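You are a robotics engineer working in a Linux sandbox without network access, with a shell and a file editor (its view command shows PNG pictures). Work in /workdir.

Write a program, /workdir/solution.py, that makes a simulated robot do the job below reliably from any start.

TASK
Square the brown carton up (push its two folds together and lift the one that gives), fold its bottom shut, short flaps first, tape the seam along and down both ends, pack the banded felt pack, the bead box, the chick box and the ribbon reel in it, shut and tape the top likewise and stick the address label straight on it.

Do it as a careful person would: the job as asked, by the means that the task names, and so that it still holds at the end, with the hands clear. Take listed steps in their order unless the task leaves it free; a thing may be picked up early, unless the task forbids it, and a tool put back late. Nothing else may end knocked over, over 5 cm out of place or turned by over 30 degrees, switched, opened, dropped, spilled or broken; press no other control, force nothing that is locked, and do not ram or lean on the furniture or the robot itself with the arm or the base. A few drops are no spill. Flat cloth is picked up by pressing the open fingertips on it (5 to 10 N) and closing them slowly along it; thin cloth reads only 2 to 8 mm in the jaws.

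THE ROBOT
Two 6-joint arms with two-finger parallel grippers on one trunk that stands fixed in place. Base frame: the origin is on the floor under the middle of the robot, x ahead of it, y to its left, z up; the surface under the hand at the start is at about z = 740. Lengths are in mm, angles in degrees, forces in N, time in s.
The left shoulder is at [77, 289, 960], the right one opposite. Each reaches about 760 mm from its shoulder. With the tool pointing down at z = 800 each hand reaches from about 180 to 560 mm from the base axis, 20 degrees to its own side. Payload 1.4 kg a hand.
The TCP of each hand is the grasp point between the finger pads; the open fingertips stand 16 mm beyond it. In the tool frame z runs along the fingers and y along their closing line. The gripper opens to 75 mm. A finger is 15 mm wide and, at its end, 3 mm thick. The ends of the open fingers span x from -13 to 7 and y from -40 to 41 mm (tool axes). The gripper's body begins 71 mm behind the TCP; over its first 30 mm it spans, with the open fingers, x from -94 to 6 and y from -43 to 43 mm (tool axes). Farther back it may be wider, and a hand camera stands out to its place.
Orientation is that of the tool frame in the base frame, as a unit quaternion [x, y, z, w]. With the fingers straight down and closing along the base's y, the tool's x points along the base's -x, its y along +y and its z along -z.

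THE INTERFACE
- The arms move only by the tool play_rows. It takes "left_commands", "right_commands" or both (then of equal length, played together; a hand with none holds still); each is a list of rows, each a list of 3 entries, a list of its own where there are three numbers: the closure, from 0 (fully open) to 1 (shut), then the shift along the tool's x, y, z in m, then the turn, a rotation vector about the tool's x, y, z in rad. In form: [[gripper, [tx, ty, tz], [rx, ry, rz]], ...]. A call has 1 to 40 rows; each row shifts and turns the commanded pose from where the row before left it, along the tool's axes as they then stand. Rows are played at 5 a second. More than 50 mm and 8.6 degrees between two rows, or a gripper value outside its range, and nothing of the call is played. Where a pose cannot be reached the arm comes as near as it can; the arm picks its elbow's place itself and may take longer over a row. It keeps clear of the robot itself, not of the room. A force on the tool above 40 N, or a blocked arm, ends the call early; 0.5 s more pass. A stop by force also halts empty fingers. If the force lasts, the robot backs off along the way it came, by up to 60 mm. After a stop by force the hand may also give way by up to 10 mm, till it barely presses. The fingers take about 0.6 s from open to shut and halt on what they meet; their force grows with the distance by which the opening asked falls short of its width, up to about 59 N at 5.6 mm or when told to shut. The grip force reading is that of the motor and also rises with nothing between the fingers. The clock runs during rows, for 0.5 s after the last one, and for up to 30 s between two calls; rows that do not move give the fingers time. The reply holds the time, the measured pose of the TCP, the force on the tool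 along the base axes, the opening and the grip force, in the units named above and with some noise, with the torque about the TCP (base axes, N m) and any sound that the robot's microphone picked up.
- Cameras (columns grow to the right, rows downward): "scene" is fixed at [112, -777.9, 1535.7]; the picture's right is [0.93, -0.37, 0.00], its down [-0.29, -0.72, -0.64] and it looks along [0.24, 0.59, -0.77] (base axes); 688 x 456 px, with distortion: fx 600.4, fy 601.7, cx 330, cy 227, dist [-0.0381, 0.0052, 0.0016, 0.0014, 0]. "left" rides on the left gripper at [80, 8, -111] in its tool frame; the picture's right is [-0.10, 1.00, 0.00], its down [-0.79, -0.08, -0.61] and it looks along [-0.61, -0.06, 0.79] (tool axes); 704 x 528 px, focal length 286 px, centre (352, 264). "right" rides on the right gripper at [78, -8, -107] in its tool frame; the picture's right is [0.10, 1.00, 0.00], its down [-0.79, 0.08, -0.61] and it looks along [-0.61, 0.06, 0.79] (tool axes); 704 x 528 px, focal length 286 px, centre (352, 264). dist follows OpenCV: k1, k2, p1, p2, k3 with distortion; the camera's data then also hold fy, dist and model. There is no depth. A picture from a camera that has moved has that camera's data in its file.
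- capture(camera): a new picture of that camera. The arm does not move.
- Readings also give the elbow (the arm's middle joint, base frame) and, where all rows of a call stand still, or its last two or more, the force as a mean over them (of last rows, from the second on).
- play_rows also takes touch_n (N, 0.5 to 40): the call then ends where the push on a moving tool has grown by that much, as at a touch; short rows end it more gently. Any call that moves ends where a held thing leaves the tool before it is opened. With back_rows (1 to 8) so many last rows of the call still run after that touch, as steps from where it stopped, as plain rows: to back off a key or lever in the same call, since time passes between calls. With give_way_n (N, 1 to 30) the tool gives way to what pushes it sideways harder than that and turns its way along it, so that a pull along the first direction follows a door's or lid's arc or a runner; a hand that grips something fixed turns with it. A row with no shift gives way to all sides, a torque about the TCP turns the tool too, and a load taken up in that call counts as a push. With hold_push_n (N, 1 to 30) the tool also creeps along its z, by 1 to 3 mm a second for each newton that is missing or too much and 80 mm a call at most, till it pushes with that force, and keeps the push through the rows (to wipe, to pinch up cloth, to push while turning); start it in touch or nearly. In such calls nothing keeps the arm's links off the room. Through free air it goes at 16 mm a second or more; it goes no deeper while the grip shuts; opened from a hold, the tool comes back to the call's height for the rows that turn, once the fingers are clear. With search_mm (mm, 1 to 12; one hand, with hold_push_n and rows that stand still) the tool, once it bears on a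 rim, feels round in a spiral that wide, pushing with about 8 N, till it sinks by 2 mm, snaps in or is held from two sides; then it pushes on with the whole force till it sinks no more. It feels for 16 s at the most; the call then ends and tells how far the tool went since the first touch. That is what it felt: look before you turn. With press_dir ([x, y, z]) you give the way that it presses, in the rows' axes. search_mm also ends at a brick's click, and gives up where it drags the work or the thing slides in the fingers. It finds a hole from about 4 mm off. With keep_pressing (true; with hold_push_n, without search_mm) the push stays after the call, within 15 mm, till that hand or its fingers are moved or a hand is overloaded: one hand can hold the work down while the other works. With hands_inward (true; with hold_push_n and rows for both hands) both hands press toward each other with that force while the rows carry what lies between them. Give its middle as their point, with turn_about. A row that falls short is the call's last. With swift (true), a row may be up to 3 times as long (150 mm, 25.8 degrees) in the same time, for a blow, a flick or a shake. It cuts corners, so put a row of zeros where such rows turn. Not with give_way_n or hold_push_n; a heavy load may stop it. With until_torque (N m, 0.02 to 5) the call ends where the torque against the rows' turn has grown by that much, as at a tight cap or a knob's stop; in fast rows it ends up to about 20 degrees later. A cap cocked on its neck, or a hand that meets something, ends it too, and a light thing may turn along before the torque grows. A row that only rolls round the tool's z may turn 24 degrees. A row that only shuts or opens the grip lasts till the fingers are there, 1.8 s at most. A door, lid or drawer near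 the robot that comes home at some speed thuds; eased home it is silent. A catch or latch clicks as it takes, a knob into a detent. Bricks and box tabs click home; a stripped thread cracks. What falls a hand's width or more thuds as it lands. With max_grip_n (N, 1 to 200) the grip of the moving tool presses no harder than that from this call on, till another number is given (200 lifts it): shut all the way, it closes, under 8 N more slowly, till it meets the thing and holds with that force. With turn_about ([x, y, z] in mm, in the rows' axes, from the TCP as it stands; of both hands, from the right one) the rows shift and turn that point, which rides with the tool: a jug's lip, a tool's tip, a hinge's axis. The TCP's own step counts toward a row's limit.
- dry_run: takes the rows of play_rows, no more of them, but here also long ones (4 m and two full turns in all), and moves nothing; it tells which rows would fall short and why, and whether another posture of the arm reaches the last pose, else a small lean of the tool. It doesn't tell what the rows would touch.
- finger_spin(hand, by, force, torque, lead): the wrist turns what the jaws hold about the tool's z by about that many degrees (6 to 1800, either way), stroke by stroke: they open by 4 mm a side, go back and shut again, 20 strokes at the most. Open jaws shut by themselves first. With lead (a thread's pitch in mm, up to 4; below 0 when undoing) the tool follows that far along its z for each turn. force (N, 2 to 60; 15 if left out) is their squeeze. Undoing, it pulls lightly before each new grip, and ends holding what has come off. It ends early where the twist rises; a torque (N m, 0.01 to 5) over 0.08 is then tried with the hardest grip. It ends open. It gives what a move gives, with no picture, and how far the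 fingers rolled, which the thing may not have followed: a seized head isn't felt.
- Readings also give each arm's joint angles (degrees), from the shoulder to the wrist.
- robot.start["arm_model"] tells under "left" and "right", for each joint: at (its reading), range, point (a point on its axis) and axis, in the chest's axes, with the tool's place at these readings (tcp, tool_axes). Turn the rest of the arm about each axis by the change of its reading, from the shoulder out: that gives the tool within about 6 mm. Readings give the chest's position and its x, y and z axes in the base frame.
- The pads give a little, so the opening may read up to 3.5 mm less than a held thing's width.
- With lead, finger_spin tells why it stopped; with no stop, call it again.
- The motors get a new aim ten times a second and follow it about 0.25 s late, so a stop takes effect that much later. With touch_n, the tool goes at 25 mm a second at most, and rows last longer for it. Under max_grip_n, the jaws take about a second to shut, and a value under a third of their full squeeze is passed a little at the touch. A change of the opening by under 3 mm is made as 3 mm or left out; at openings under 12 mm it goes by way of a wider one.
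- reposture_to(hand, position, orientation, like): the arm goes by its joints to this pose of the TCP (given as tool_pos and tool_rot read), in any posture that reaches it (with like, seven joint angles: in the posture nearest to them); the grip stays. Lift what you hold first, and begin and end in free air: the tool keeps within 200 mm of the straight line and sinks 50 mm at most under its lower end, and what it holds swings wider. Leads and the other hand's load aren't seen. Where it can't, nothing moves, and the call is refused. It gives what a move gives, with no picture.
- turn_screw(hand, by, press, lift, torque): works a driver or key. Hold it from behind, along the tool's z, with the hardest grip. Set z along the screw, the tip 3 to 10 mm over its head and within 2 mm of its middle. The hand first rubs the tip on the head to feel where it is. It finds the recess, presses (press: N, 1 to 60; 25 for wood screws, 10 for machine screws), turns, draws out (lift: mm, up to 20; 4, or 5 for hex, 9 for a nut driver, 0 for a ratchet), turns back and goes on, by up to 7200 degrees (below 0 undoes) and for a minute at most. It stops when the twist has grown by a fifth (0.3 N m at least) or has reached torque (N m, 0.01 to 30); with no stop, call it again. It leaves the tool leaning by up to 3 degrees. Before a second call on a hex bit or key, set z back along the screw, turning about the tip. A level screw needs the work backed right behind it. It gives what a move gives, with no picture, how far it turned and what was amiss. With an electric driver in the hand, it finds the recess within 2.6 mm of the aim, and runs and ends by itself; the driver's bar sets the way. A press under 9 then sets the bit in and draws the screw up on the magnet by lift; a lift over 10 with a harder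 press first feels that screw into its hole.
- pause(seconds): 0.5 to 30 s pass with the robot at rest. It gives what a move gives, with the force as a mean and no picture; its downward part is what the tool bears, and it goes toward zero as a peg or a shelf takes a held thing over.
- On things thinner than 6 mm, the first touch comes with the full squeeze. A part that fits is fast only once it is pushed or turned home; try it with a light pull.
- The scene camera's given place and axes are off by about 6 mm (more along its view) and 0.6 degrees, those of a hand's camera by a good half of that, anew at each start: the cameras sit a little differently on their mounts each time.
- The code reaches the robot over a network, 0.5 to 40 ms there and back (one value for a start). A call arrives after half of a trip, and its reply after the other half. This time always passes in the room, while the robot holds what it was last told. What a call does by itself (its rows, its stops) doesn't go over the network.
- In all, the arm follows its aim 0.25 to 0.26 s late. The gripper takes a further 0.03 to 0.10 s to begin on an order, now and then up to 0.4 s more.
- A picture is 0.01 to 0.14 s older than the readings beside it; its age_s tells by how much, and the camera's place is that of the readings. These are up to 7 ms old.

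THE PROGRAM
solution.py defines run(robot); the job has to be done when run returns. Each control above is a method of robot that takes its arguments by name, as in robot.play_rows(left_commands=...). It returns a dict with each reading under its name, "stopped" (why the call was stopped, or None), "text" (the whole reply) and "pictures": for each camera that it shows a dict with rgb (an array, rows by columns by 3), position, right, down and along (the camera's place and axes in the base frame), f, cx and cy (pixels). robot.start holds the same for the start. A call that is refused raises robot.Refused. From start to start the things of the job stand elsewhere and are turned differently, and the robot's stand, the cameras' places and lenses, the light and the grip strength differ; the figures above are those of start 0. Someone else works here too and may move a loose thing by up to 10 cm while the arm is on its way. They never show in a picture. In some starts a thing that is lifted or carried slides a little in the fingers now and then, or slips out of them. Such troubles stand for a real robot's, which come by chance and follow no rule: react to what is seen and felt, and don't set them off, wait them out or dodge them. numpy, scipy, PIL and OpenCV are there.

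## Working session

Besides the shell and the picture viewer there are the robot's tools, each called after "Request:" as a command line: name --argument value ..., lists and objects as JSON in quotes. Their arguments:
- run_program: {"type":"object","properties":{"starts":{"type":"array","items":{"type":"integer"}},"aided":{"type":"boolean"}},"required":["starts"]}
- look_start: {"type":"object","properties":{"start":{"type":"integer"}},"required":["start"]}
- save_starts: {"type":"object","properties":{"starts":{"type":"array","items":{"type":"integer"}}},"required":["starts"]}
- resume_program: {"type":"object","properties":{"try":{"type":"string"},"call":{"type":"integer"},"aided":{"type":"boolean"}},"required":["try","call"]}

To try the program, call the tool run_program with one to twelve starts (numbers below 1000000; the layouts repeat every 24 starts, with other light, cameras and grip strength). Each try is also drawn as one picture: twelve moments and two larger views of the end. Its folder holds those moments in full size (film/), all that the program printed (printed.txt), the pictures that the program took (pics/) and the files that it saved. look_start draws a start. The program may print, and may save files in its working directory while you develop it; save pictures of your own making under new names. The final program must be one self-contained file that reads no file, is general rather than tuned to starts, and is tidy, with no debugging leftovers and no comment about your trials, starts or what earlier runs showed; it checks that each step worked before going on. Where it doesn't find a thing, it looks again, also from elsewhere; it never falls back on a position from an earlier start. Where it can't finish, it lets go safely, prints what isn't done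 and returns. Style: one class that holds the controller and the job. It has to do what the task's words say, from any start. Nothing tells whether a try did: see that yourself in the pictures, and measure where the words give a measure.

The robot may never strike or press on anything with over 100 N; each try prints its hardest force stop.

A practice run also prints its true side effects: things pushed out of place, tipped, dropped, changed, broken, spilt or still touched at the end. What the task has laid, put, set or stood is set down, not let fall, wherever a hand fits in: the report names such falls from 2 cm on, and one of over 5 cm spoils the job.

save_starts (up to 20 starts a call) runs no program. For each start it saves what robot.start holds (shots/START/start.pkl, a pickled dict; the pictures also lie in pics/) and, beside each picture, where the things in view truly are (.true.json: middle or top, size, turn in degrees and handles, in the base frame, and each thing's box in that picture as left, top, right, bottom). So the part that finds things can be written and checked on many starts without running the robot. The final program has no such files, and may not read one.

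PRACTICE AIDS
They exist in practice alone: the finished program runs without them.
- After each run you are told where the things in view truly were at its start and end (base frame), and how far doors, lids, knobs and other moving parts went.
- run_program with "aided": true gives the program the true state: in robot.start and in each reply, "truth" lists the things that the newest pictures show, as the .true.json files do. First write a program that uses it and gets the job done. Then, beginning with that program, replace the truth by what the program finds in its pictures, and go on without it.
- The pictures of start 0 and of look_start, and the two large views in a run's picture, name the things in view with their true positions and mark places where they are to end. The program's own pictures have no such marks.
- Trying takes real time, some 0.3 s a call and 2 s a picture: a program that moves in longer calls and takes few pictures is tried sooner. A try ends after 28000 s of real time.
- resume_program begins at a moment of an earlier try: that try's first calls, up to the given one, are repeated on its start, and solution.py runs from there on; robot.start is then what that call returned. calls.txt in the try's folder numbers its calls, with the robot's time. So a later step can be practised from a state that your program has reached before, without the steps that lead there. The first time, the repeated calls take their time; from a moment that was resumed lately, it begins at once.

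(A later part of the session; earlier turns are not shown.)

```bash
cd /workdir && cat > /tmp/a1.py <<'E'
import sys; sys.path.insert(0,'/workdir')
from x3 import *
for c in range(145,152):
    g=Dev(None,None,at=1); g.__dict__.update(load_state(123,c,58))
    print(c,g.reading['t'],*['%s %s z%s F%s'%(h[0],f0(g.pose(h,None,TIP)[0]),f2(g.pose(h)[1][:,2]),f0(g.push(h,TIP))) for h in SIDE],f0(g.box[0]),f2(g.box[1][:,0]),f2(g.box[1][:,1]),f2(g.box[1][:,2]))
E
python3 /tmp/a1.py; grep cost runs/123*/log.txt | head -8 | cut -c1-150; python3 vw.py 123 58 147 150 151 
```

```text
145 280.1 l [351 408 1031] z[0.43 0.19 -0.88] F[-0 -0 1] r [300 -391 1012] z[0.22 -0.00 -0.98] F[0 0 -0] [351 -317 818] [-0.04 -1.00 0.00] [0.00 0.00 -1.00] [1.00 -0.04 0.00]
146 284.3 l [350 408 1030] z[0.43 0.19 -0.88] F[-0 -0 1] r [452 -174 825] z[0.06 -0.43 -0.90] F[0 -1 -2] [351 -317 818] [-0.04 -1.00 0.00] [0.00 0.00 -1.00] [1.00 -0.04 0.00]
147 284.3 l [350 408 1030] z[0.43 0.19 -0.88] F[-0 -0 1] r [452 -174 825] z[0.06 -0.43 -0.90] F[0 -0 -1] [351 -317 818] [-0.04 -1.00 0.00] [0.00 0.00 -1.00] [1.00 -0.04 0.00]
148 289.1 l [350 408 1030] z[0.43 0.19 -0.88] F[-0 -0 1] r [488 -262 817] z[0.05 -0.44 -0.89] F[-0 1 1] [351 -317 818] [-0.04 -1.00 0.00] [0.00 0.00 -1.00] [1.00 -0.04 0.00]
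149 299.0 l [283 -286 977] z[0.11 -0.62 -0.77] F[0 -0 -0] r [266 -419 1009] z[0.21 -0.00 -0.98] F[0 1 1] [342 -352 818] [-0.41 -0.91 0.00] [0.00 0.00 -1.00] [0.91 -0.41 0.00]
150 299.0 l [283 -286 977] z[0.11 -0.62 -0.77] F[0 -0 -0] r [266 -419 1009] z[0.21 -0.00 -0.98] F[0 0 0] [342 -352 818] [-0.41 -0.91 0.00] [0.00 0.00 -1.00] [0.91 -0.41 0.00]
151 299.0 l [283 -286 977] z[0.11 -0.62 -0.77] F[0 -0 -0] r [266 -419 1009] z[0.21 -0.00 -0.98] F[0 0 0] [342 -352 818] [-0.41 -0.91 0.00] [0.00 0.00 -1.00] [0.91 -0.41 0.00]
   left cost 7.4 margin 13 z [0.11 -0.62 -0.78] [0.11 -0.62 -0.78] x [-0.99 0.02 -0.15] [-0.99 0.02 -0.15] steps []
   right cost 4.8 margin 14 z [0.22 0.00 -0.97] [0.22 0.00 -0.97] x [-0.24 -0.97 -0.06] [-0.24 -0.97 -0.06] steps []
   right cost 3.2 margin 20 z [0.05 -0.44 -0.90] [0.05 -0.44 -0.90] x [-0.38 -0.84 0.38] [-0.38 -0.84 0.38] steps [0 0 0 0]
   left cost 9.0 margin 15 z [0.11 -0.62 -0.78] [0.11 -0.62 -0.78] x [-0.91 -0.38 0.17] [-0.91 -0.38 0.17] steps []
   right cost 4.8 margin 12 z [0.22 0.00 -0.97] [0.22 0.00 -0.97] x [-0.48 -0.87 -0.11] [-0.48 -0.87 -0.11] steps []
   left cost 11.2 margin 22 z [-0.11 -0.78 -0.62] [-0.11 -0.78 -0.62] x [-0.98 -0.03 0.21] [-0.98 -0.03 0.21] steps []
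   right cost 7.5 margin 11 z [0.14 -0.18 -0.97] [0.14 -0.18 -0.97] x [-0.76 -0.66 0.01] [-0.76 -0.66 0.01] steps []
   right cost 2.9 margin 25 z [-0.16 -0.41 -0.90] [-0.16 -0.41 -0.90] x [-0.73 -0.56 0.38] [-0.73 -0.56 0.38] steps [0 0 0 0]
```

View /workdir/v/o.png

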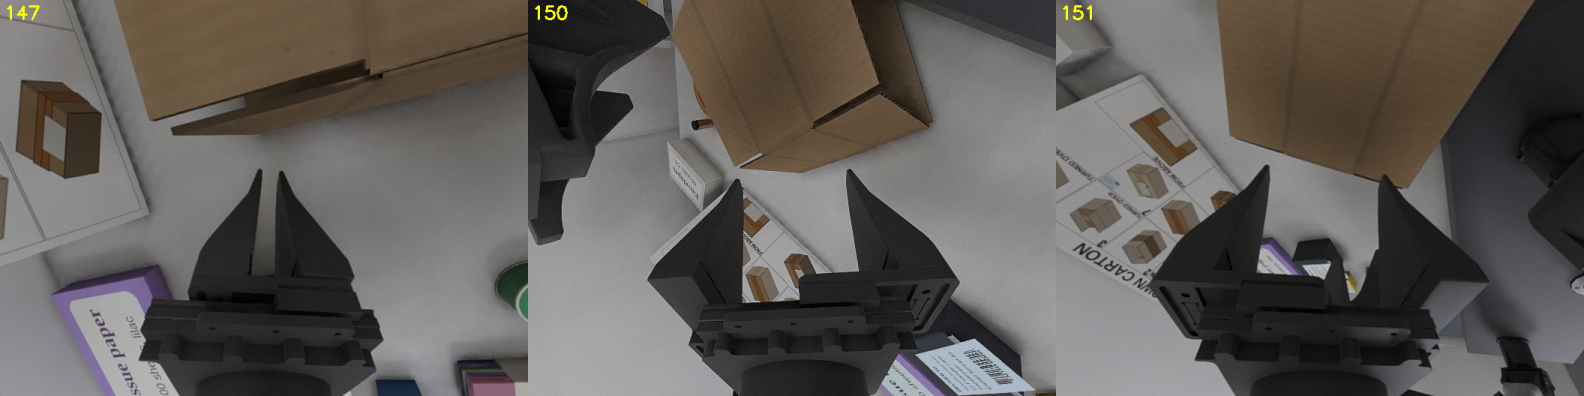

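```bash
cd /workdir && cat > solution.py <<'E'
import sys; sys.path.insert(0,'/workdir')
from x3 import *
@guarded
def run(robot):
    g=Dev(robot,None,at=(119,136,58)); loud(g)
    old=g.follow
    def follow(W,ks,**k):
        for n in ks:
            old(W,[n],**k); print(n,errs(g,W,n),end=' '); g.show('k%d'%n)
    g.follow=follow
    centre, axes = g.box
    arm = 95 * axes[:, 2]
    g.prod(vec(-OUTSIDE[0], 52, 95), -X, lambda share: (centre - arm + turn(Z, -22 * share) @ arm, turn(Z, -22 * share) @ axes))
E
./fk.sh 12 | cut -c1-200
```

```text
   right cost 10.4 margin 14 z [-0.16 -0.41 -0.90] [-0.11 -0.62 -0.78] x [0.66 -0.72 0.21] [0.39 -0.75 0.54] steps [0 15 15 0]
1 [0 -0 0][0.0 0.0 -0.1] 140 279.1 BOX [348 -321 819] az87 x[-0.05 -1.00 -0.00]z[1.00 -0.05 -0.00] rw:93
2 [-3 -6 2][0.0 0.0 -0.1] 142 281.0 BOX [348 -321 819] az87 x[-0.05 -1.00 -0.00]z[1.00 -0.05 -0.00] rw:93
3 [-4 -6 2][0.0 0.0 -0.1] 144 282.7 BOX [348 -321 819] az87 x[-0.05 -1.00 -0.00]z[1.00 -0.05 -0.00] rw:93
4 [0 -0 0][0.0 0.0 -0.1] 146 284.0 BOX [348 -321 819] az87 x[-0.05 -1.00 -0.00]z[1.00 -0.05 -0.00] rw:93
   left cost 9.0 margin 15 z [0.11 -0.62 -0.78] [0.11 -0.62 -0.78] x [-0.91 -0.38 0.17] [-0.91 -0.38 0.17] steps []
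   right cost 4.8 margin 12 z [0.22 0.00 -0.97] [0.22 0.00 -0.97] x [-0.48 -0.87 -0.11] [-0.48 -0.87 -0.11] steps []
```

Request:
resume_program --try "119_start58" --call 136 --aided true

```text
start 58: the program ran to its end; ended at 291 s after 14 calls; force stops 0; side effects: none; picture: runs/124_start58/film.png
truly, at the start (base frame, mm): brown carton middle [374.0, -277.0, 742.0], turned -98.0 degrees; banded felt pack middle [258.0, 103.0, 753.0], turned -178.0 degrees; brown carton inside top [333.0, -271.0, 818.0], turned -98.0 degrees; bead box middle [517.0, -132.0, 754.0], turned 26.0 degrees; chick box middle [393.0, -88.0, 757.0], turned -112.0 degrees; ribbon reel middle [366.0, 30.0, 752.0], turned -42.0 degrees; address label middle [488.0, 5.0, 815.0], turned -90.0 degrees; brown carton back wall middle [354.0, -425.0, 751.0], turned to 178.0 degrees (shut 90.0, open 0.0); brown carton back bottom flap middle [269.0, -414.0, 751.0], turned to 0.0 degrees (shut 90.0, open 0.0); brown carton left wall middle [379.0, -242.0, 748.0], turned to 2.0 degrees (shut 90.0, open 0.0); brown carton front bottom flap middle [289.0, -265.0, 742.0], turned to 0.0 degrees (shut 90.0, open 0.0); brown carton right wall middle [350.0, -460.0, 744.0], turned to 2.0 degrees (shut 90.0, open 0.0); brown carton back top flap middle [440.0, -437.0, 751.0], turned to 0.0 degrees (shut 90.0, open 0.0); brown carton left bottom flap middle [297.0, -231.0, 748.0], turned to 0.0 degrees (shut 90.0, open 0.0); brown carton right bottom flap middle [268.0, -449.0, 744.0], turned to -0.0 degrees (shut 90.0, open 0.0); brown carton front top flap middle [460.0, -288.0, 742.0], turned to 0.0 degrees (shut 90.0, open 0.0)
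truly, at the end (base frame, mm): brown carton middle [332.0, -385.0, 742.0], turned -118.0 degrees; banded felt pack middle [258.0, 103.0, 753.0], turned -178.0 degrees; bead box middle [380.0, 141.0, 754.0], turned 90.0 degrees; chick box middle [486.0, 168.0, 757.0], turned -90.0 degrees; ribbon reel middle [247.0, -10.0, 752.0], turned -96.0 degrees; address label middle [488.0, 5.0, 815.0], turned -90.0 degrees; brown carton back bottom flap middle [235.0, -383.0, 889.0], turned to 0.0 degrees (shut 90.0, open 0.0); brown carton back wall middle [311.0, -424.0, 889.0], turned to 106.9 degrees (shut 90.0, open 0.0); brown carton left bottom flap middle [301.0, -267.0, 816.0], turned to 0.3 degrees (shut 90.0, open 0.0); brown carton back top flap middle [387.0, -464.0, 889.0], turned to 0.5 degrees (shut 90.0, open 0.0); brown carton left wall middle [374.0, -306.0, 816.0], turned to 73.1 degrees (shut 90.0, open 0.0); brown carton right bottom flap middle [196.0, -465.0, 815.0], turned to 0.0 degrees (shut 90.0, open 0.0); brown carton right wall middle [269.0, -503.0, 815.0], turned to 73.1 degrees (shut 90.0, open 0.0); brown carton left top flap middle [446.0, -346.0, 816.0], turned to 1.5 degrees (shut 90.0, open 0.0); brown carton front bottom flap middle [255.0, -345.0, 742.0], turned to 0.3 degrees (shut 90.0, open 0.0); brown carton right top flap middle [342.0, -542.0, 815.0], turned to -0.1 degrees (shut 90.0, open 0.0)
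truly, parts that move: brown carton back wall turns from 90 (shut) to 0 (open) degrees: 178 at the start, 87.3 to 178 on the way, 106.9 at the end; brown carton back bottom flap turns from 90 (shut) to 0 (open) degrees: 0 at the start, 0 to 0 on the way, 0 at the end; brown carton left wall turns from 90 (shut) to 0 (open) degrees: 2 at the start, 2 to 92.7 on the way, 73.1 at the end; brown carton front bottom flap turns from 90 (shut) to 0 (open) degrees: 0 at the start, 0 to 0.3 on the way, 0.3 at the end; brown carton right wall turns from 90 (shut) to 0 (open) degrees: 2 at the start, 2 to 92.7 on the way, 73.1 at the end; brown carton back top flap turns from 90 (shut) to 0 (open) degrees: 0 at the start, 0 to 0.5 on the way, 0.5 at the end; brown carton left bottom flap turns from 90 (shut) to 0 (open) degrees: 0 at the start, 0 to 0.3 on the way, 0.3 at the end; brown carton right bottom flap turns from 90 (shut) to 0 (open) degrees: -0 at the start, -0 to -0 on the way, 0 at the end
```

```bash
cd /workdir && cat runs/124*/log.txt | cut -c1-180
```

```text
   right cost 10.4 margin 14 z [-0.16 -0.41 -0.90] [-0.11 -0.62 -0.78] x [0.66 -0.72 0.21] [0.39 -0.75 0.54] steps [0 15 15 0]
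139 279.3    fit carton 1 x1 0.96 [350 -318 -0 2 -0 0 0 1 -0 0 2 -3] d [-1 -1 -0]
1 [0 1 -3][0.2 0.3 0.5] 141 280.7 BOX [347 -321 819] az87 x[-0.05 -1.00 -0.00]z[1.00 -0.05 -0.00] 
2 [-1 -3 0][-0.3 -0.6 0.3] 143 282.7 BOX [345 -349 818] az80 x[-0.18 -0.98 0.00]z[0.98 -0.18 0.00] ltf:1
3 [-1 -3 0][-0.2 -0.4 -0.1] 145 284.6 BOX [338 -374 818] az71 x[-0.33 -0.94 -0.00]z[0.94 -0.33 -0.00] ltf:2
4 [2 -2 0][-0.5 0.6 0.2] 147 286.0 BOX [338 -374 817] az71 x[-0.33 -0.94 -0.00]z[0.94 -0.33 0.00] ltf:2
   left cost 9.0 margin 15 z [0.11 -0.62 -0.78] [0.11 -0.62 -0.78] x [-0.91 -0.38 0.17] [-0.91 -0.38 0.17] steps []
   right cost 4.8 margin 12 z [0.22 0.00 -0.97] [0.22 0.00 -0.97] x [-0.48 -0.87 -0.11] [-0.48 -0.87 -0.11] steps []
150 290.9    fit carton 2 x1 0.51 [329 -388 -2 -9 -0 -1 -0 3 -0 -2 -5 6] d [-13 -36 -2]
150 290.9    fit carton 2 x11 0.98 [323 -401 -3 -17 -0 3 -0 2 -0 -1 -6 3] d [-19 -49 -3]
150 290.9 BOX [322 -405 815] az62 x[-0.47 -0.88 0.00]z[0.88 -0.47 -0.00] ltf:2 rw:73
          skew 90
```

```bash
cd /workdir && python3 - <<'E'
from ed import *
cut(50,"    def veer(self):","    def bring(",'''    def veer(self, end):
        """Push the lying carton low down by a flap at its near or far end, so that the near end turns to the left."""
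        centre, axes = self.box
        arm = 190 * end * axes[:, 2]
        self.prod(vec(-end * OUTSIDE[0], 52, 95 * end), -end * X,
                  lambda share: (centre - arm + turn(Z, -15 * share) @ arm, turn(Z, -15 * share) @ axes))

''')
sub(50,"            self.veer()\n","            first_way(self.veer, (-1, 1))\n",
"""        for share, gap in ((0, 25), (0, 4), (0.5, 0), (1, 0), (1, 25)):
            centre, axes = poses(share)
""","""        for share, gap, rise in ((0, 40, 150), (0, 25, 0), (0, 4, 0), (0.5, 0, 0), (1, 0, 0), (1, 25, 0), (1, 40, 150)):
            centre, axes = poses(share)
""","press_knot(centre + axes @ (spot + gap * out), axes @ out","press_knot(centre + axes @ (spot + gap * out) + rise * Z, axes @ out",
"PARKED, touching=True))), range(1, 5))","PARKED, touching=True))), range(1, 7), mm=12)")
E
sed -n '/^def first_way/,/^def blend/p' src/10_geometry.py
cat > solution.py <<'E'
import sys; sys.path.insert(0,'/workdir')
from x3 import *
@guarded
def run(robot):
    g=Dev(robot,None,at=(119,136,58)); loud(g); go(g,3,5)
E
./fk.sh 22 | cut -c1-200 | grep -v "steps ..$"; python3 br.py 2>&1 | tail -3 | cut -c1-200; head -12 br.py
```

```text
def first_way(planner, options):
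    """What a planner gives for the first option for which it finds a way."""
    for option in options[:-1]:
        with suppress(NoWay):
            return planner(option)
    return planner(options[-1])


def blend(knots, at):
Trouble while trying to stand it bottom up: the hands find no way to the carton.
   right cost 21.7 margin 9 z [0.31 0.55 -0.78] [0.05 0.44 -0.90] x [-0.33 0.83 0.45] [-0.38 0.84 0.38] steps [13 0 0 0 13 0]
   left cost 15.5 margin 31 z [0.17 -0.96 -0.24] [0.67 -0.54 -0.50] x [0.88 0.25 -0.41] [-0.39 0.31 -0.87] steps [0 0 0 18 18 18 18 18 0 0]
161 319.7 == step 3 stand it bottom up cpu 3
   left cost 4.0 margin 32 z [0.17 -0.58 -0.80] [0.08 -0.51 -0.86] x [0.73 0.62 -0.29] [0.70 0.64 -0.31] steps [8 0 0 0 0 0 0 0 0 0 0]
   right cost 5.9 margin 15 z [0.31 0.39 -0.87] [0.22 0.27 -0.94] x [-0.55 -0.67 -0.50] [-0.59 -0.73 -0.34] steps [10 0 0 0 0 8 8 0 0 8 8]
175 339.4 == step 4 fold the bottom's short flaps cpu 4
    names=sys.argv[1].split(',')
          ~~~~~~~~^^^
IndexError: list index out of range
"br.py layouts... : coverage of bring"
import sys; sys.path.insert(0,'/workdir')
from x3 import *
import dev
STATES={'open':((0,0,0,0),OPEN,HALF_HEIGHT+FLAP+3),'long':((90,90,45,45),OPEN,HALF_HEIGHT+FLAP+3),'taped':(SHUT,OPEN,HALF_HEIGHT+FLAP+3),
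 'Topen':(OPEN,SHUT,HALF_HEIGHT+5),'Tlong':((90,90,45,45),SHUT,HALF_HEIGHT+5)}
names=sys.argv[1].split(',')
for k in map(int,sys.argv[2:]):
  for nm in names:
    up,low,h=STATES[nm]; out=[]; t=time.time()
    for deg in range(0,360,45):
        g=Blind(k); g.say=lambda *a:0; g.survey([]); g.forget(*GOODS,'carton'); g.blocks["back"] = vec(g.places["feeder"][0] + 300, -100, 885), np.eye(3), vec(200, 500, 145)
```

Request:
resume_program --try "119_start58" --call 136 --aided true

```text
start 58: the program ran to its end; ended at 601 s after 164 calls; force stops 0; side effects: none; picture: runs/125_start58/film.png
truly, at the start (base frame, mm): brown carton middle [374.0, -277.0, 742.0], turned -98.0 degrees; banded felt pack middle [258.0, 103.0, 753.0], turned -178.0 degrees; brown carton inside top [333.0, -271.0, 818.0], turned -98.0 degrees; bead box middle [517.0, -132.0, 754.0], turned 26.0 degrees; chick box middle [393.0, -88.0, 757.0], turned -112.0 degrees; ribbon reel middle [366.0, 30.0, 752.0], turned -42.0 degrees; address label middle [488.0, 5.0, 815.0], turned -90.0 degrees; brown carton back wall middle [354.0, -425.0, 751.0], turned to 178.0 degrees (shut 90.0, open 0.0); brown carton back bottom flap middle [269.0, -414.0, 751.0], turned to 0.0 degrees (shut 90.0, open 0.0); brown carton left wall middle [379.0, -242.0, 748.0], turned to 2.0 degrees (shut 90.0, open 0.0); brown carton front bottom flap middle [289.0, -265.0, 742.0], turned to 0.0 degrees (shut 90.0, open 0.0); brown carton right wall middle [350.0, -460.0, 744.0], turned to 2.0 degrees (shut 90.0, open 0.0); brown carton back top flap middle [440.0, -437.0, 751.0], turned to 0.0 degrees (shut 90.0, open 0.0); brown carton left bottom flap middle [297.0, -231.0, 748.0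], turned to 0.0 degrees (shut 90.0, open 0.0); brown carton right bottom flap middle [268.0, -449.0, 744.0], turned to -0.0 degrees (shut 90.0, open 0.0); brown carton front top flap middle [460.0, -288.0, 742.0], turned to 0.0 degrees (shut 90.0, open 0.0)
truly, at the end (base frame, mm): brown carton middle [332.0, -258.0, 742.0], turned -34.0 degrees; banded felt pack middle [258.0, 103.0, 753.0], turned -178.0 degrees; bead box middle [380.0, 141.0, 754.0], turned 90.0 degrees; chick box middle [486.0, 168.0, 757.0], turned -90.0 degrees; ribbon reel middle [247.0, -10.0, 752.0], turned -96.0 degrees; address label middle [488.0, 5.0, 815.0], turned -90.0 degrees; brown carton back bottom flap middle [277.0, -326.0, 898.0], turned to -3.5 degrees (shut 90.0, open 0.0); brown carton back wall middle [325.0, -254.0, 895.0], turned to 87.2 degrees (shut 90.0, open 0.0); brown carton left top flap middle [281.0, -125.0, 818.0], turned to -1.4 degrees (shut 90.0, open 0.0); brown carton right bottom flap middle [375.0, -387.0, 818.0], turned to 1.4 degrees (shut 90.0, open 0.0); brown carton right wall middle [421.0, -319.0, 819.0], turned to 92.8 degrees (shut 90.0, open 0.0); brown carton back top flap middle [374.0, -183.0, 896.0], turned to -0.8 degrees (shut 90.0, open 0.0); label feeder middle [514.0, 5.0, 777.0], turned -90.0 degrees; brown carton left wall middle [236.0, -194.0, 819.0], turned to 92.8 degrees (shut 90.0, open 0.0); brown carton right top flap middle [467.0, -250.0, 818.0], turned to -0.0 degrees (shut 90.0, open 0.0); brown carton left bottom flap middle [190.0, -263.0, 819.0], turned to 1.2 degrees (shut 90.0, open 0.0)
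truly, parts that move: brown carton back wall turns from 90 (shut) to 0 (open) degrees: 178 at the start, 78.7 to 178 on the way, 87.2 at the end; brown carton back bottom flap turns from 90 (shut) to 0 (open) degrees: 0 at the start, -19.4 to 0 on the way, -3.5 at the end; brown carton left wall turns from 90 (shut) to 0 (open) degrees: 2 at the start, 2 to 101.3 on the way, 92.8 at the end; brown carton front bottom flap turns from 90 (shut) to 0 (open) degrees: 0 at the start, -1.5 to 1.6 on the way, 1.2 at the end; brown carton right wall turns from 90 (shut) to 0 (open) degrees: 2 at the start, 2 to 101.3 on the way, 92.8 at the end; brown carton back top flap turns from 90 (shut) to 0 (open) degrees: 0 at the start, -5.2 to 0.5 on the way, -0.8 at the end; brown carton left bottom flap turns from 90 (shut) to 0 (open) degrees: 0 at the start, 0 to 1.3 on the way, 1.2 at the end; brown carton right bottom flap turns from 90 (shut) to 0 (open) degrees: -0 at the start, -0 to 2.6 on the way, 1.4 at the end
```

```bash
cd /workdir && grep -v "steps ..$" runs/125*/log.txt | cut -c1-180
```

```text
Trouble while trying to stand it bottom up: the hands find no way to the carton.
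144 275.2    fit carton 2 x1 0.92 [350 -317 -0 2 -1 -1 -0 1 -0 -0 0 -3] d [-0 -0 -0]
144 275.2 BOX [348 -321 819] az87 x[-0.05 -1.00 -0.00]z[1.00 -0.05 -0.00] rw:93
          skew -86
   right cost 22.2 margin 9 z [0.31 0.55 -0.78] [0.05 0.44 -0.90] x [-0.33 0.83 0.45] [-0.38 0.84 0.38] steps [13 0 0 0 13 0]
147 285.0    fit carton 1 x1 0.93 [349 -318 -0 3 0 -1 -0 0 -0 -0 -0 -3] d [-1 -0 -0]
152 300.1    fit carton 2 x1 0.93 [354 -276 -4 1 1 -3 -0 1 2 -2 0 -4] d [-5 -8 -4]
152 300.1 BOX [351 -279 819] az68 x[-0.38 -0.93 0.00]z[0.93 -0.38 -0.00] rbf:1 rw:90
          skew -87
   left cost 15.7 margin 32 z [0.10 -0.97 -0.24] [0.67 -0.54 -0.50] x [0.89 0.19 -0.41] [-0.39 0.31 -0.87] steps [0 0 0 19 19 19 19 19 0 0]
155 308.5    fit carton 1 x1 0.97 [352 -276 -2 1 1 -3 -0 2 2 -2 0 -3] d [-1 0 -2]
163 325.7    fit carton 2 x1 0.38 [444 -154 -4 12 5 3 6 1 1 -3 -0 1] d [18 0 -4]
163 325.7    fit carton 2 x11 0.49 [444 -154 -4 12 5 5 7 2 1 -3 -0 26] d [18 0 -4]
163 325.7    fit carton 2 x1 0.10 [344 -267 -2 2 1 -3 -0 1 2 -2 0 -4] d [-10 8 -2]
163 325.7    fit carton 2 x11 0.39 [524 -99 -33 46 11 -3 -0 1 -8 -2 36 -4] d [171 177 -33]
166 333.8    fit carton 2 x1 0.26 [462 -160 -13 9 2 -0 -5 -13 1 -3 -0 5] d [36 -6 -13]
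166 333.8    fit carton 2 x11 0.26 [462 -177 -13 10 12 -6 8 -6 1 -3 -0 13] d [36 -23 -13]
166 333.8    fit carton 2 x1 0.45 [353 -290 -12 -1 1 -3 -0 -10 2 1 0 -4] d [-1 -14 -12]
166 333.8    fit carton 2 x11 0.98 [337 -308 59 -13 0 1 4 1 2 -2 0 -6] d [-17 -32 59]
166 333.8 BOX [335 -314 817] az128 x[0.61 -0.79 -0.00]z[0.79 0.61 -0.00] bbf:-4 ftf:1 lbf:1 ltf:1 rw:79
          skew 90
   right cost 14.0 margin 13 z [0.25 0.36 -0.90] [0.31 0.55 -0.78] x [-0.82 0.58 0.01] [-0.55 0.77 0.32] steps [13 0 22 0 0 13]
169 343.3    fit carton 1 x1 0.92 [337 -308 1 -12 0 1 4 1 1 -2 0 -6] d [0 -0 1]
174 358.9    fit carton 2 x1 0.94 [328 -272 -3 -12 -2 2 4 -0 1 0 0 -7] d [16 -6 -3]
174 358.9 BOX [326 -277 818] az109 x[0.32 -0.95 -0.00]z[0.95 0.32 -0.00] bbf:-4 fbf:1 ftf:1 lbf:1 ltf:1 rbf:1 rw:79
          skew 90
Trouble while trying to stand it bottom up: the hands find no way to the carton.
182 364.3    fit carton 2 x1 0.94 [330 -270 -0 -13 -2 1 4 1 1 1 0 -6] d [2 1 -0]
182 364.3 BOX [326 -277 818] az109 x[0.32 -0.95 -0.00]z[0.95 0.32 -0.00] bbf:-4 fbf:1 ftf:1 lbf:1 ltf:1 rbf:1 rw:79
          skew 90
   right cost 16.4 margin 10 z [0.31 0.55 -0.78] [0.11 0.62 -0.78] x [-0.55 0.77 0.32] [-0.36 0.75 0.55] steps [13 0 0 13 20 0]
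185 372.8    fit carton 1 x1 0.91 [330 -271 -1 -12 -5 1 4 1 1 1 0 -6] d [0 -0 -1]
190 388.7    fit carton 2 x1 0.93 [319 -233 -1 -12 -2 2 4 0 1 0 0 -7] d [-0 -11 -1]
190 388.7    fit carton 2 x1 0.93 [319 -233 -16 -12 2 2 4 0 1 -0 0 -7] d [-11 38 -16]
190 388.7 BOX [317 -238 818] az93 x[0.05 -1.00 -0.00]z[1.00 0.05 -0.00] bbf:-4 fbf:1 ftf:1 lbf:1 ltf:1 rbf:1 rw:79
          skew 89
Trouble while trying to stand it bottom up: the hands find no way to the carton.
198 394.0    fit carton 2 x1 0.93 [319 -233 -0 -12 1 2 4 -0 1 -0 0 -7] d [-0 -0 -0]
198 394.0 BOX [317 -238 818] az93 x[0.05 -1.00 -0.00]z[1.00 0.05 -0.00] bbf:-4 fbf:1 ftf:1 lbf:1 ltf:1 rbf:1 rw:79
          skew 89
   right cost 42.9 margin 4 z [0.11 0.62 -0.78] [-0.48 0.40 -0.78] x [-0.36 0.75 0.55] [-0.83 0.06 0.55] steps [0 0 20 20 20 0]
201 403.4    fit carton 1 x1 0.89 [319 -234 -1 -11 0 2 4 -0 1 -0 0 -7] d [0 -1 -1]
206 418.1    fit carton 2 x1 0.96 [328 -189 -1 -8 -0 2 4 -0 2 -0 0 -8] d [5 -5 -1]
206 418.1 BOX [325 -193 818] az76 x[-0.24 -0.97 0.00]z[0.97 -0.24 0.00] bbf:-4 fbf:1 lbf:1 ltf:1 rbf:1 rw:82
          skew -90
   left cost 25.3 margin 28 z [0.41 -0.85 -0.31] [0.58 -0.47 -0.67] x [0.79 0.51 -0.35] [-0.52 0.42 -0.74] steps [0 0 0 18 18 18 18 18 0 0]
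209 426.3    fit carton 1 x1 0.98 [326 -187 0 -6 -0 2 4 1 3 -0 -1 -8] d [-1 1 0]
217 442.8    fit carton 2 x1 0.41 [433 -131 -11 -6 -3 -9 1 1 -0 2 4 -0] d [7 23 -11]
217 442.8    fit carton 2 x11 0.48 [449 -104 4 -5 -3 -9 1 -18 -0 2 4 -0] d [23 50 4]
217 442.8    fit carton 2 x1 0.22 [354 -175 -20 7 -6 2 4 -5 2 -0 0 -9] d [26 14 -20]
217 442.8    fit carton 2 x11 0.26 [424 -97 -27 -8 -0 0 4 1 2 2 0 -9] d [96 92 -27]
220 450.6    fit carton 2 x1 0.58 [432 -155 1 2 -6 -8 -1 4 -0 2 4 -12] d [6 -1 1]
220 450.6    fit carton 2 x11 0.47 [414 -166 1 2 -12 -3 -6 -6 -0 2 4 2] d [-12 -12 1]
220 450.6    fit carton 2 x1 0.15 [330 -195 16 1 -0 2 4 -8 2 -0 0 -8] d [3 -7 16]
220 450.6    fit carton 2 x11 0.44 [437 -142 -27 -3 -0 -0 4 5 -2 -0 0 -8] d [109 47 -27]
248 508.4    fit carton 13 x1 0.29 [412 -163 11 7 1 1 8 -18 4 -14 6 1] d [-14 -9 11]
248 508.4    fit carton 13 x11 0.46 [365 -227 4 -2 -0 0 -29 -0 1 -11 -4 -0] d [-61 -73 4]
248 508.4    fit carton 13 x1 0.58 [331 -226 1 1 15 4 4 -0 2 1 -1 4] d [4 -37 1]
248 508.4    fit carton 13 x11 0.62 [329 -236 -21 1 -16 2 -7 2 2 -2 20 -4] d [1 -48 -21]
248 508.4 BOX [328 -256 819] az146 x[0.83 -0.56 -0.00]z[0.56 0.83 0.00] bbf:-4 btf:-1 lbf:1 ltf:-1 rbf:1 rw:93
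          skew 89
Trouble while trying to stand it bottom up: the carton can't be found as it should be.
256 527.8    fit carton 2 x1 0.35 [417 -153 9 4 8 6 -14 -16 -20 2 4 -0] d [-9 1 9]
256 527.8    fit carton 2 x11 0.42 [342 -174 1 -9 4 -0 -15 24 -0 2 4 -0] d [-84 -20 1]
256 527.8    fit carton 2 x1 0.82 [325 -231 -20 2 -0 2 4 0 2 -6 0 -8] d [-2 -43 -20]
256 527.8    fit carton 2 x11 0.82 [325 -231 -20 2 -0 2 4 0 2 -6 0 -7] d [-2 -43 -20]
256 527.8 BOX [329 -256 819] az146 x[0.83 -0.56 -0.00]z[0.56 0.83 0.00] bbf:-4 btf:-1 ftf:1 lbf:1 ltf:-1 rbf:1 rw:93
          skew 88
   left cost 17.6 margin 29 z [-0.09 -0.97 -0.23] [0.67 -0.54 -0.50] x [0.91 0.01 -0.41] [-0.39 0.31 -0.87] steps [0 0 0 21 21 21 21 21 0 0]
259 539.1    fit carton 1 x1 0.89 [329 -237 -12 2 -0 2 4 4 2 -6 5 -7] d [4 -6 -12]
Trouble while trying to stand it bottom up: the carton isn't where it was.
267 550.0    fit carton 2 x1 0.64 [345 -248 -0 3 -9 1 4 13 2 -1 8 -7] d [19 -17 -0]
267 550.0    fit carton 2 x11 0.68 [328 -273 -1 -3 -4 2 4 22 2 -22 6 -7] d [3 -42 -1]
270 554.0    fit carton 2 x1 0.62 [346 -246 -1 2 -11 -0 4 16 2 -4 6 -6] d [21 -15 -1]
270 554.0    fit carton 2 x11 0.51 [327 -233 -1 2 -18 -2 4 2 2 -5 0 -8] d [1 -2 -1]
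300 600.6    fit carton 14 x1 0.81 [336 -242 2 0 -13 9 -0 8 3 -9 16 -0] d [11 -11 2]
300 600.6    fit carton 14 x11 0.73 [321 -230 -0 2 -22 -1 -5 -0 2 -4 -3 2] d [-4 1 -0]
300 600.6 BOX [328 -256 819] az146 x[0.83 -0.56 -0.00]z[0.56 0.83 0.00] bbf:-4 btf:-1 lbf:1 ltf:-1 rbf:1 rw:93
          skew 89
FAIL Stuck('6 attempts to stand it bottom up have failed') [('achieve', 2317)]
```

```bash
cd /workdir; ls; wc -l src/*.py
```

```text
__pycache__
br.py
c0.txt
c1.txt
cal1.py
cal2.py
cal3.py
cal4.py
core.py
dev.py
drift.py
drv_all.py
ed.py
exp.py
fake.py
fk.sh
fr.py
geo.py
kin.py
last.sh
lay.py
lg.sh
lib.py
lp.py
lq.py
maps.py
ortho.py
per.py
pics
rs.sh
runs
s_tape.py
sh.py
shots
slips.py
solution.py
sq.py
src
st
start0
sv.py
tape_stats.py
tg.py
tg2.py
tile.py
tj.py
tl.py
tp.py
tq.py
ts.py
tu.py
v
vw.py
x.py
x2.py
x3.py
x4.py
   207 src/10_geometry.py
   129 src/20_carton.py
    37 src/25_gun.py
    32 src/27_goods.py
   229 src/28_sight.py
   403 src/30_control.py
   277 src/35_look.py
   107 src/38_room.py
    70 src/40_square.py
   167 src/50_turn.py
    75 src/60_fold.py
   270 src/70_tape.py
   162 src/80_pack.py
    93 src/85_label.py
   105 src/90_job.py
  2363 total
```

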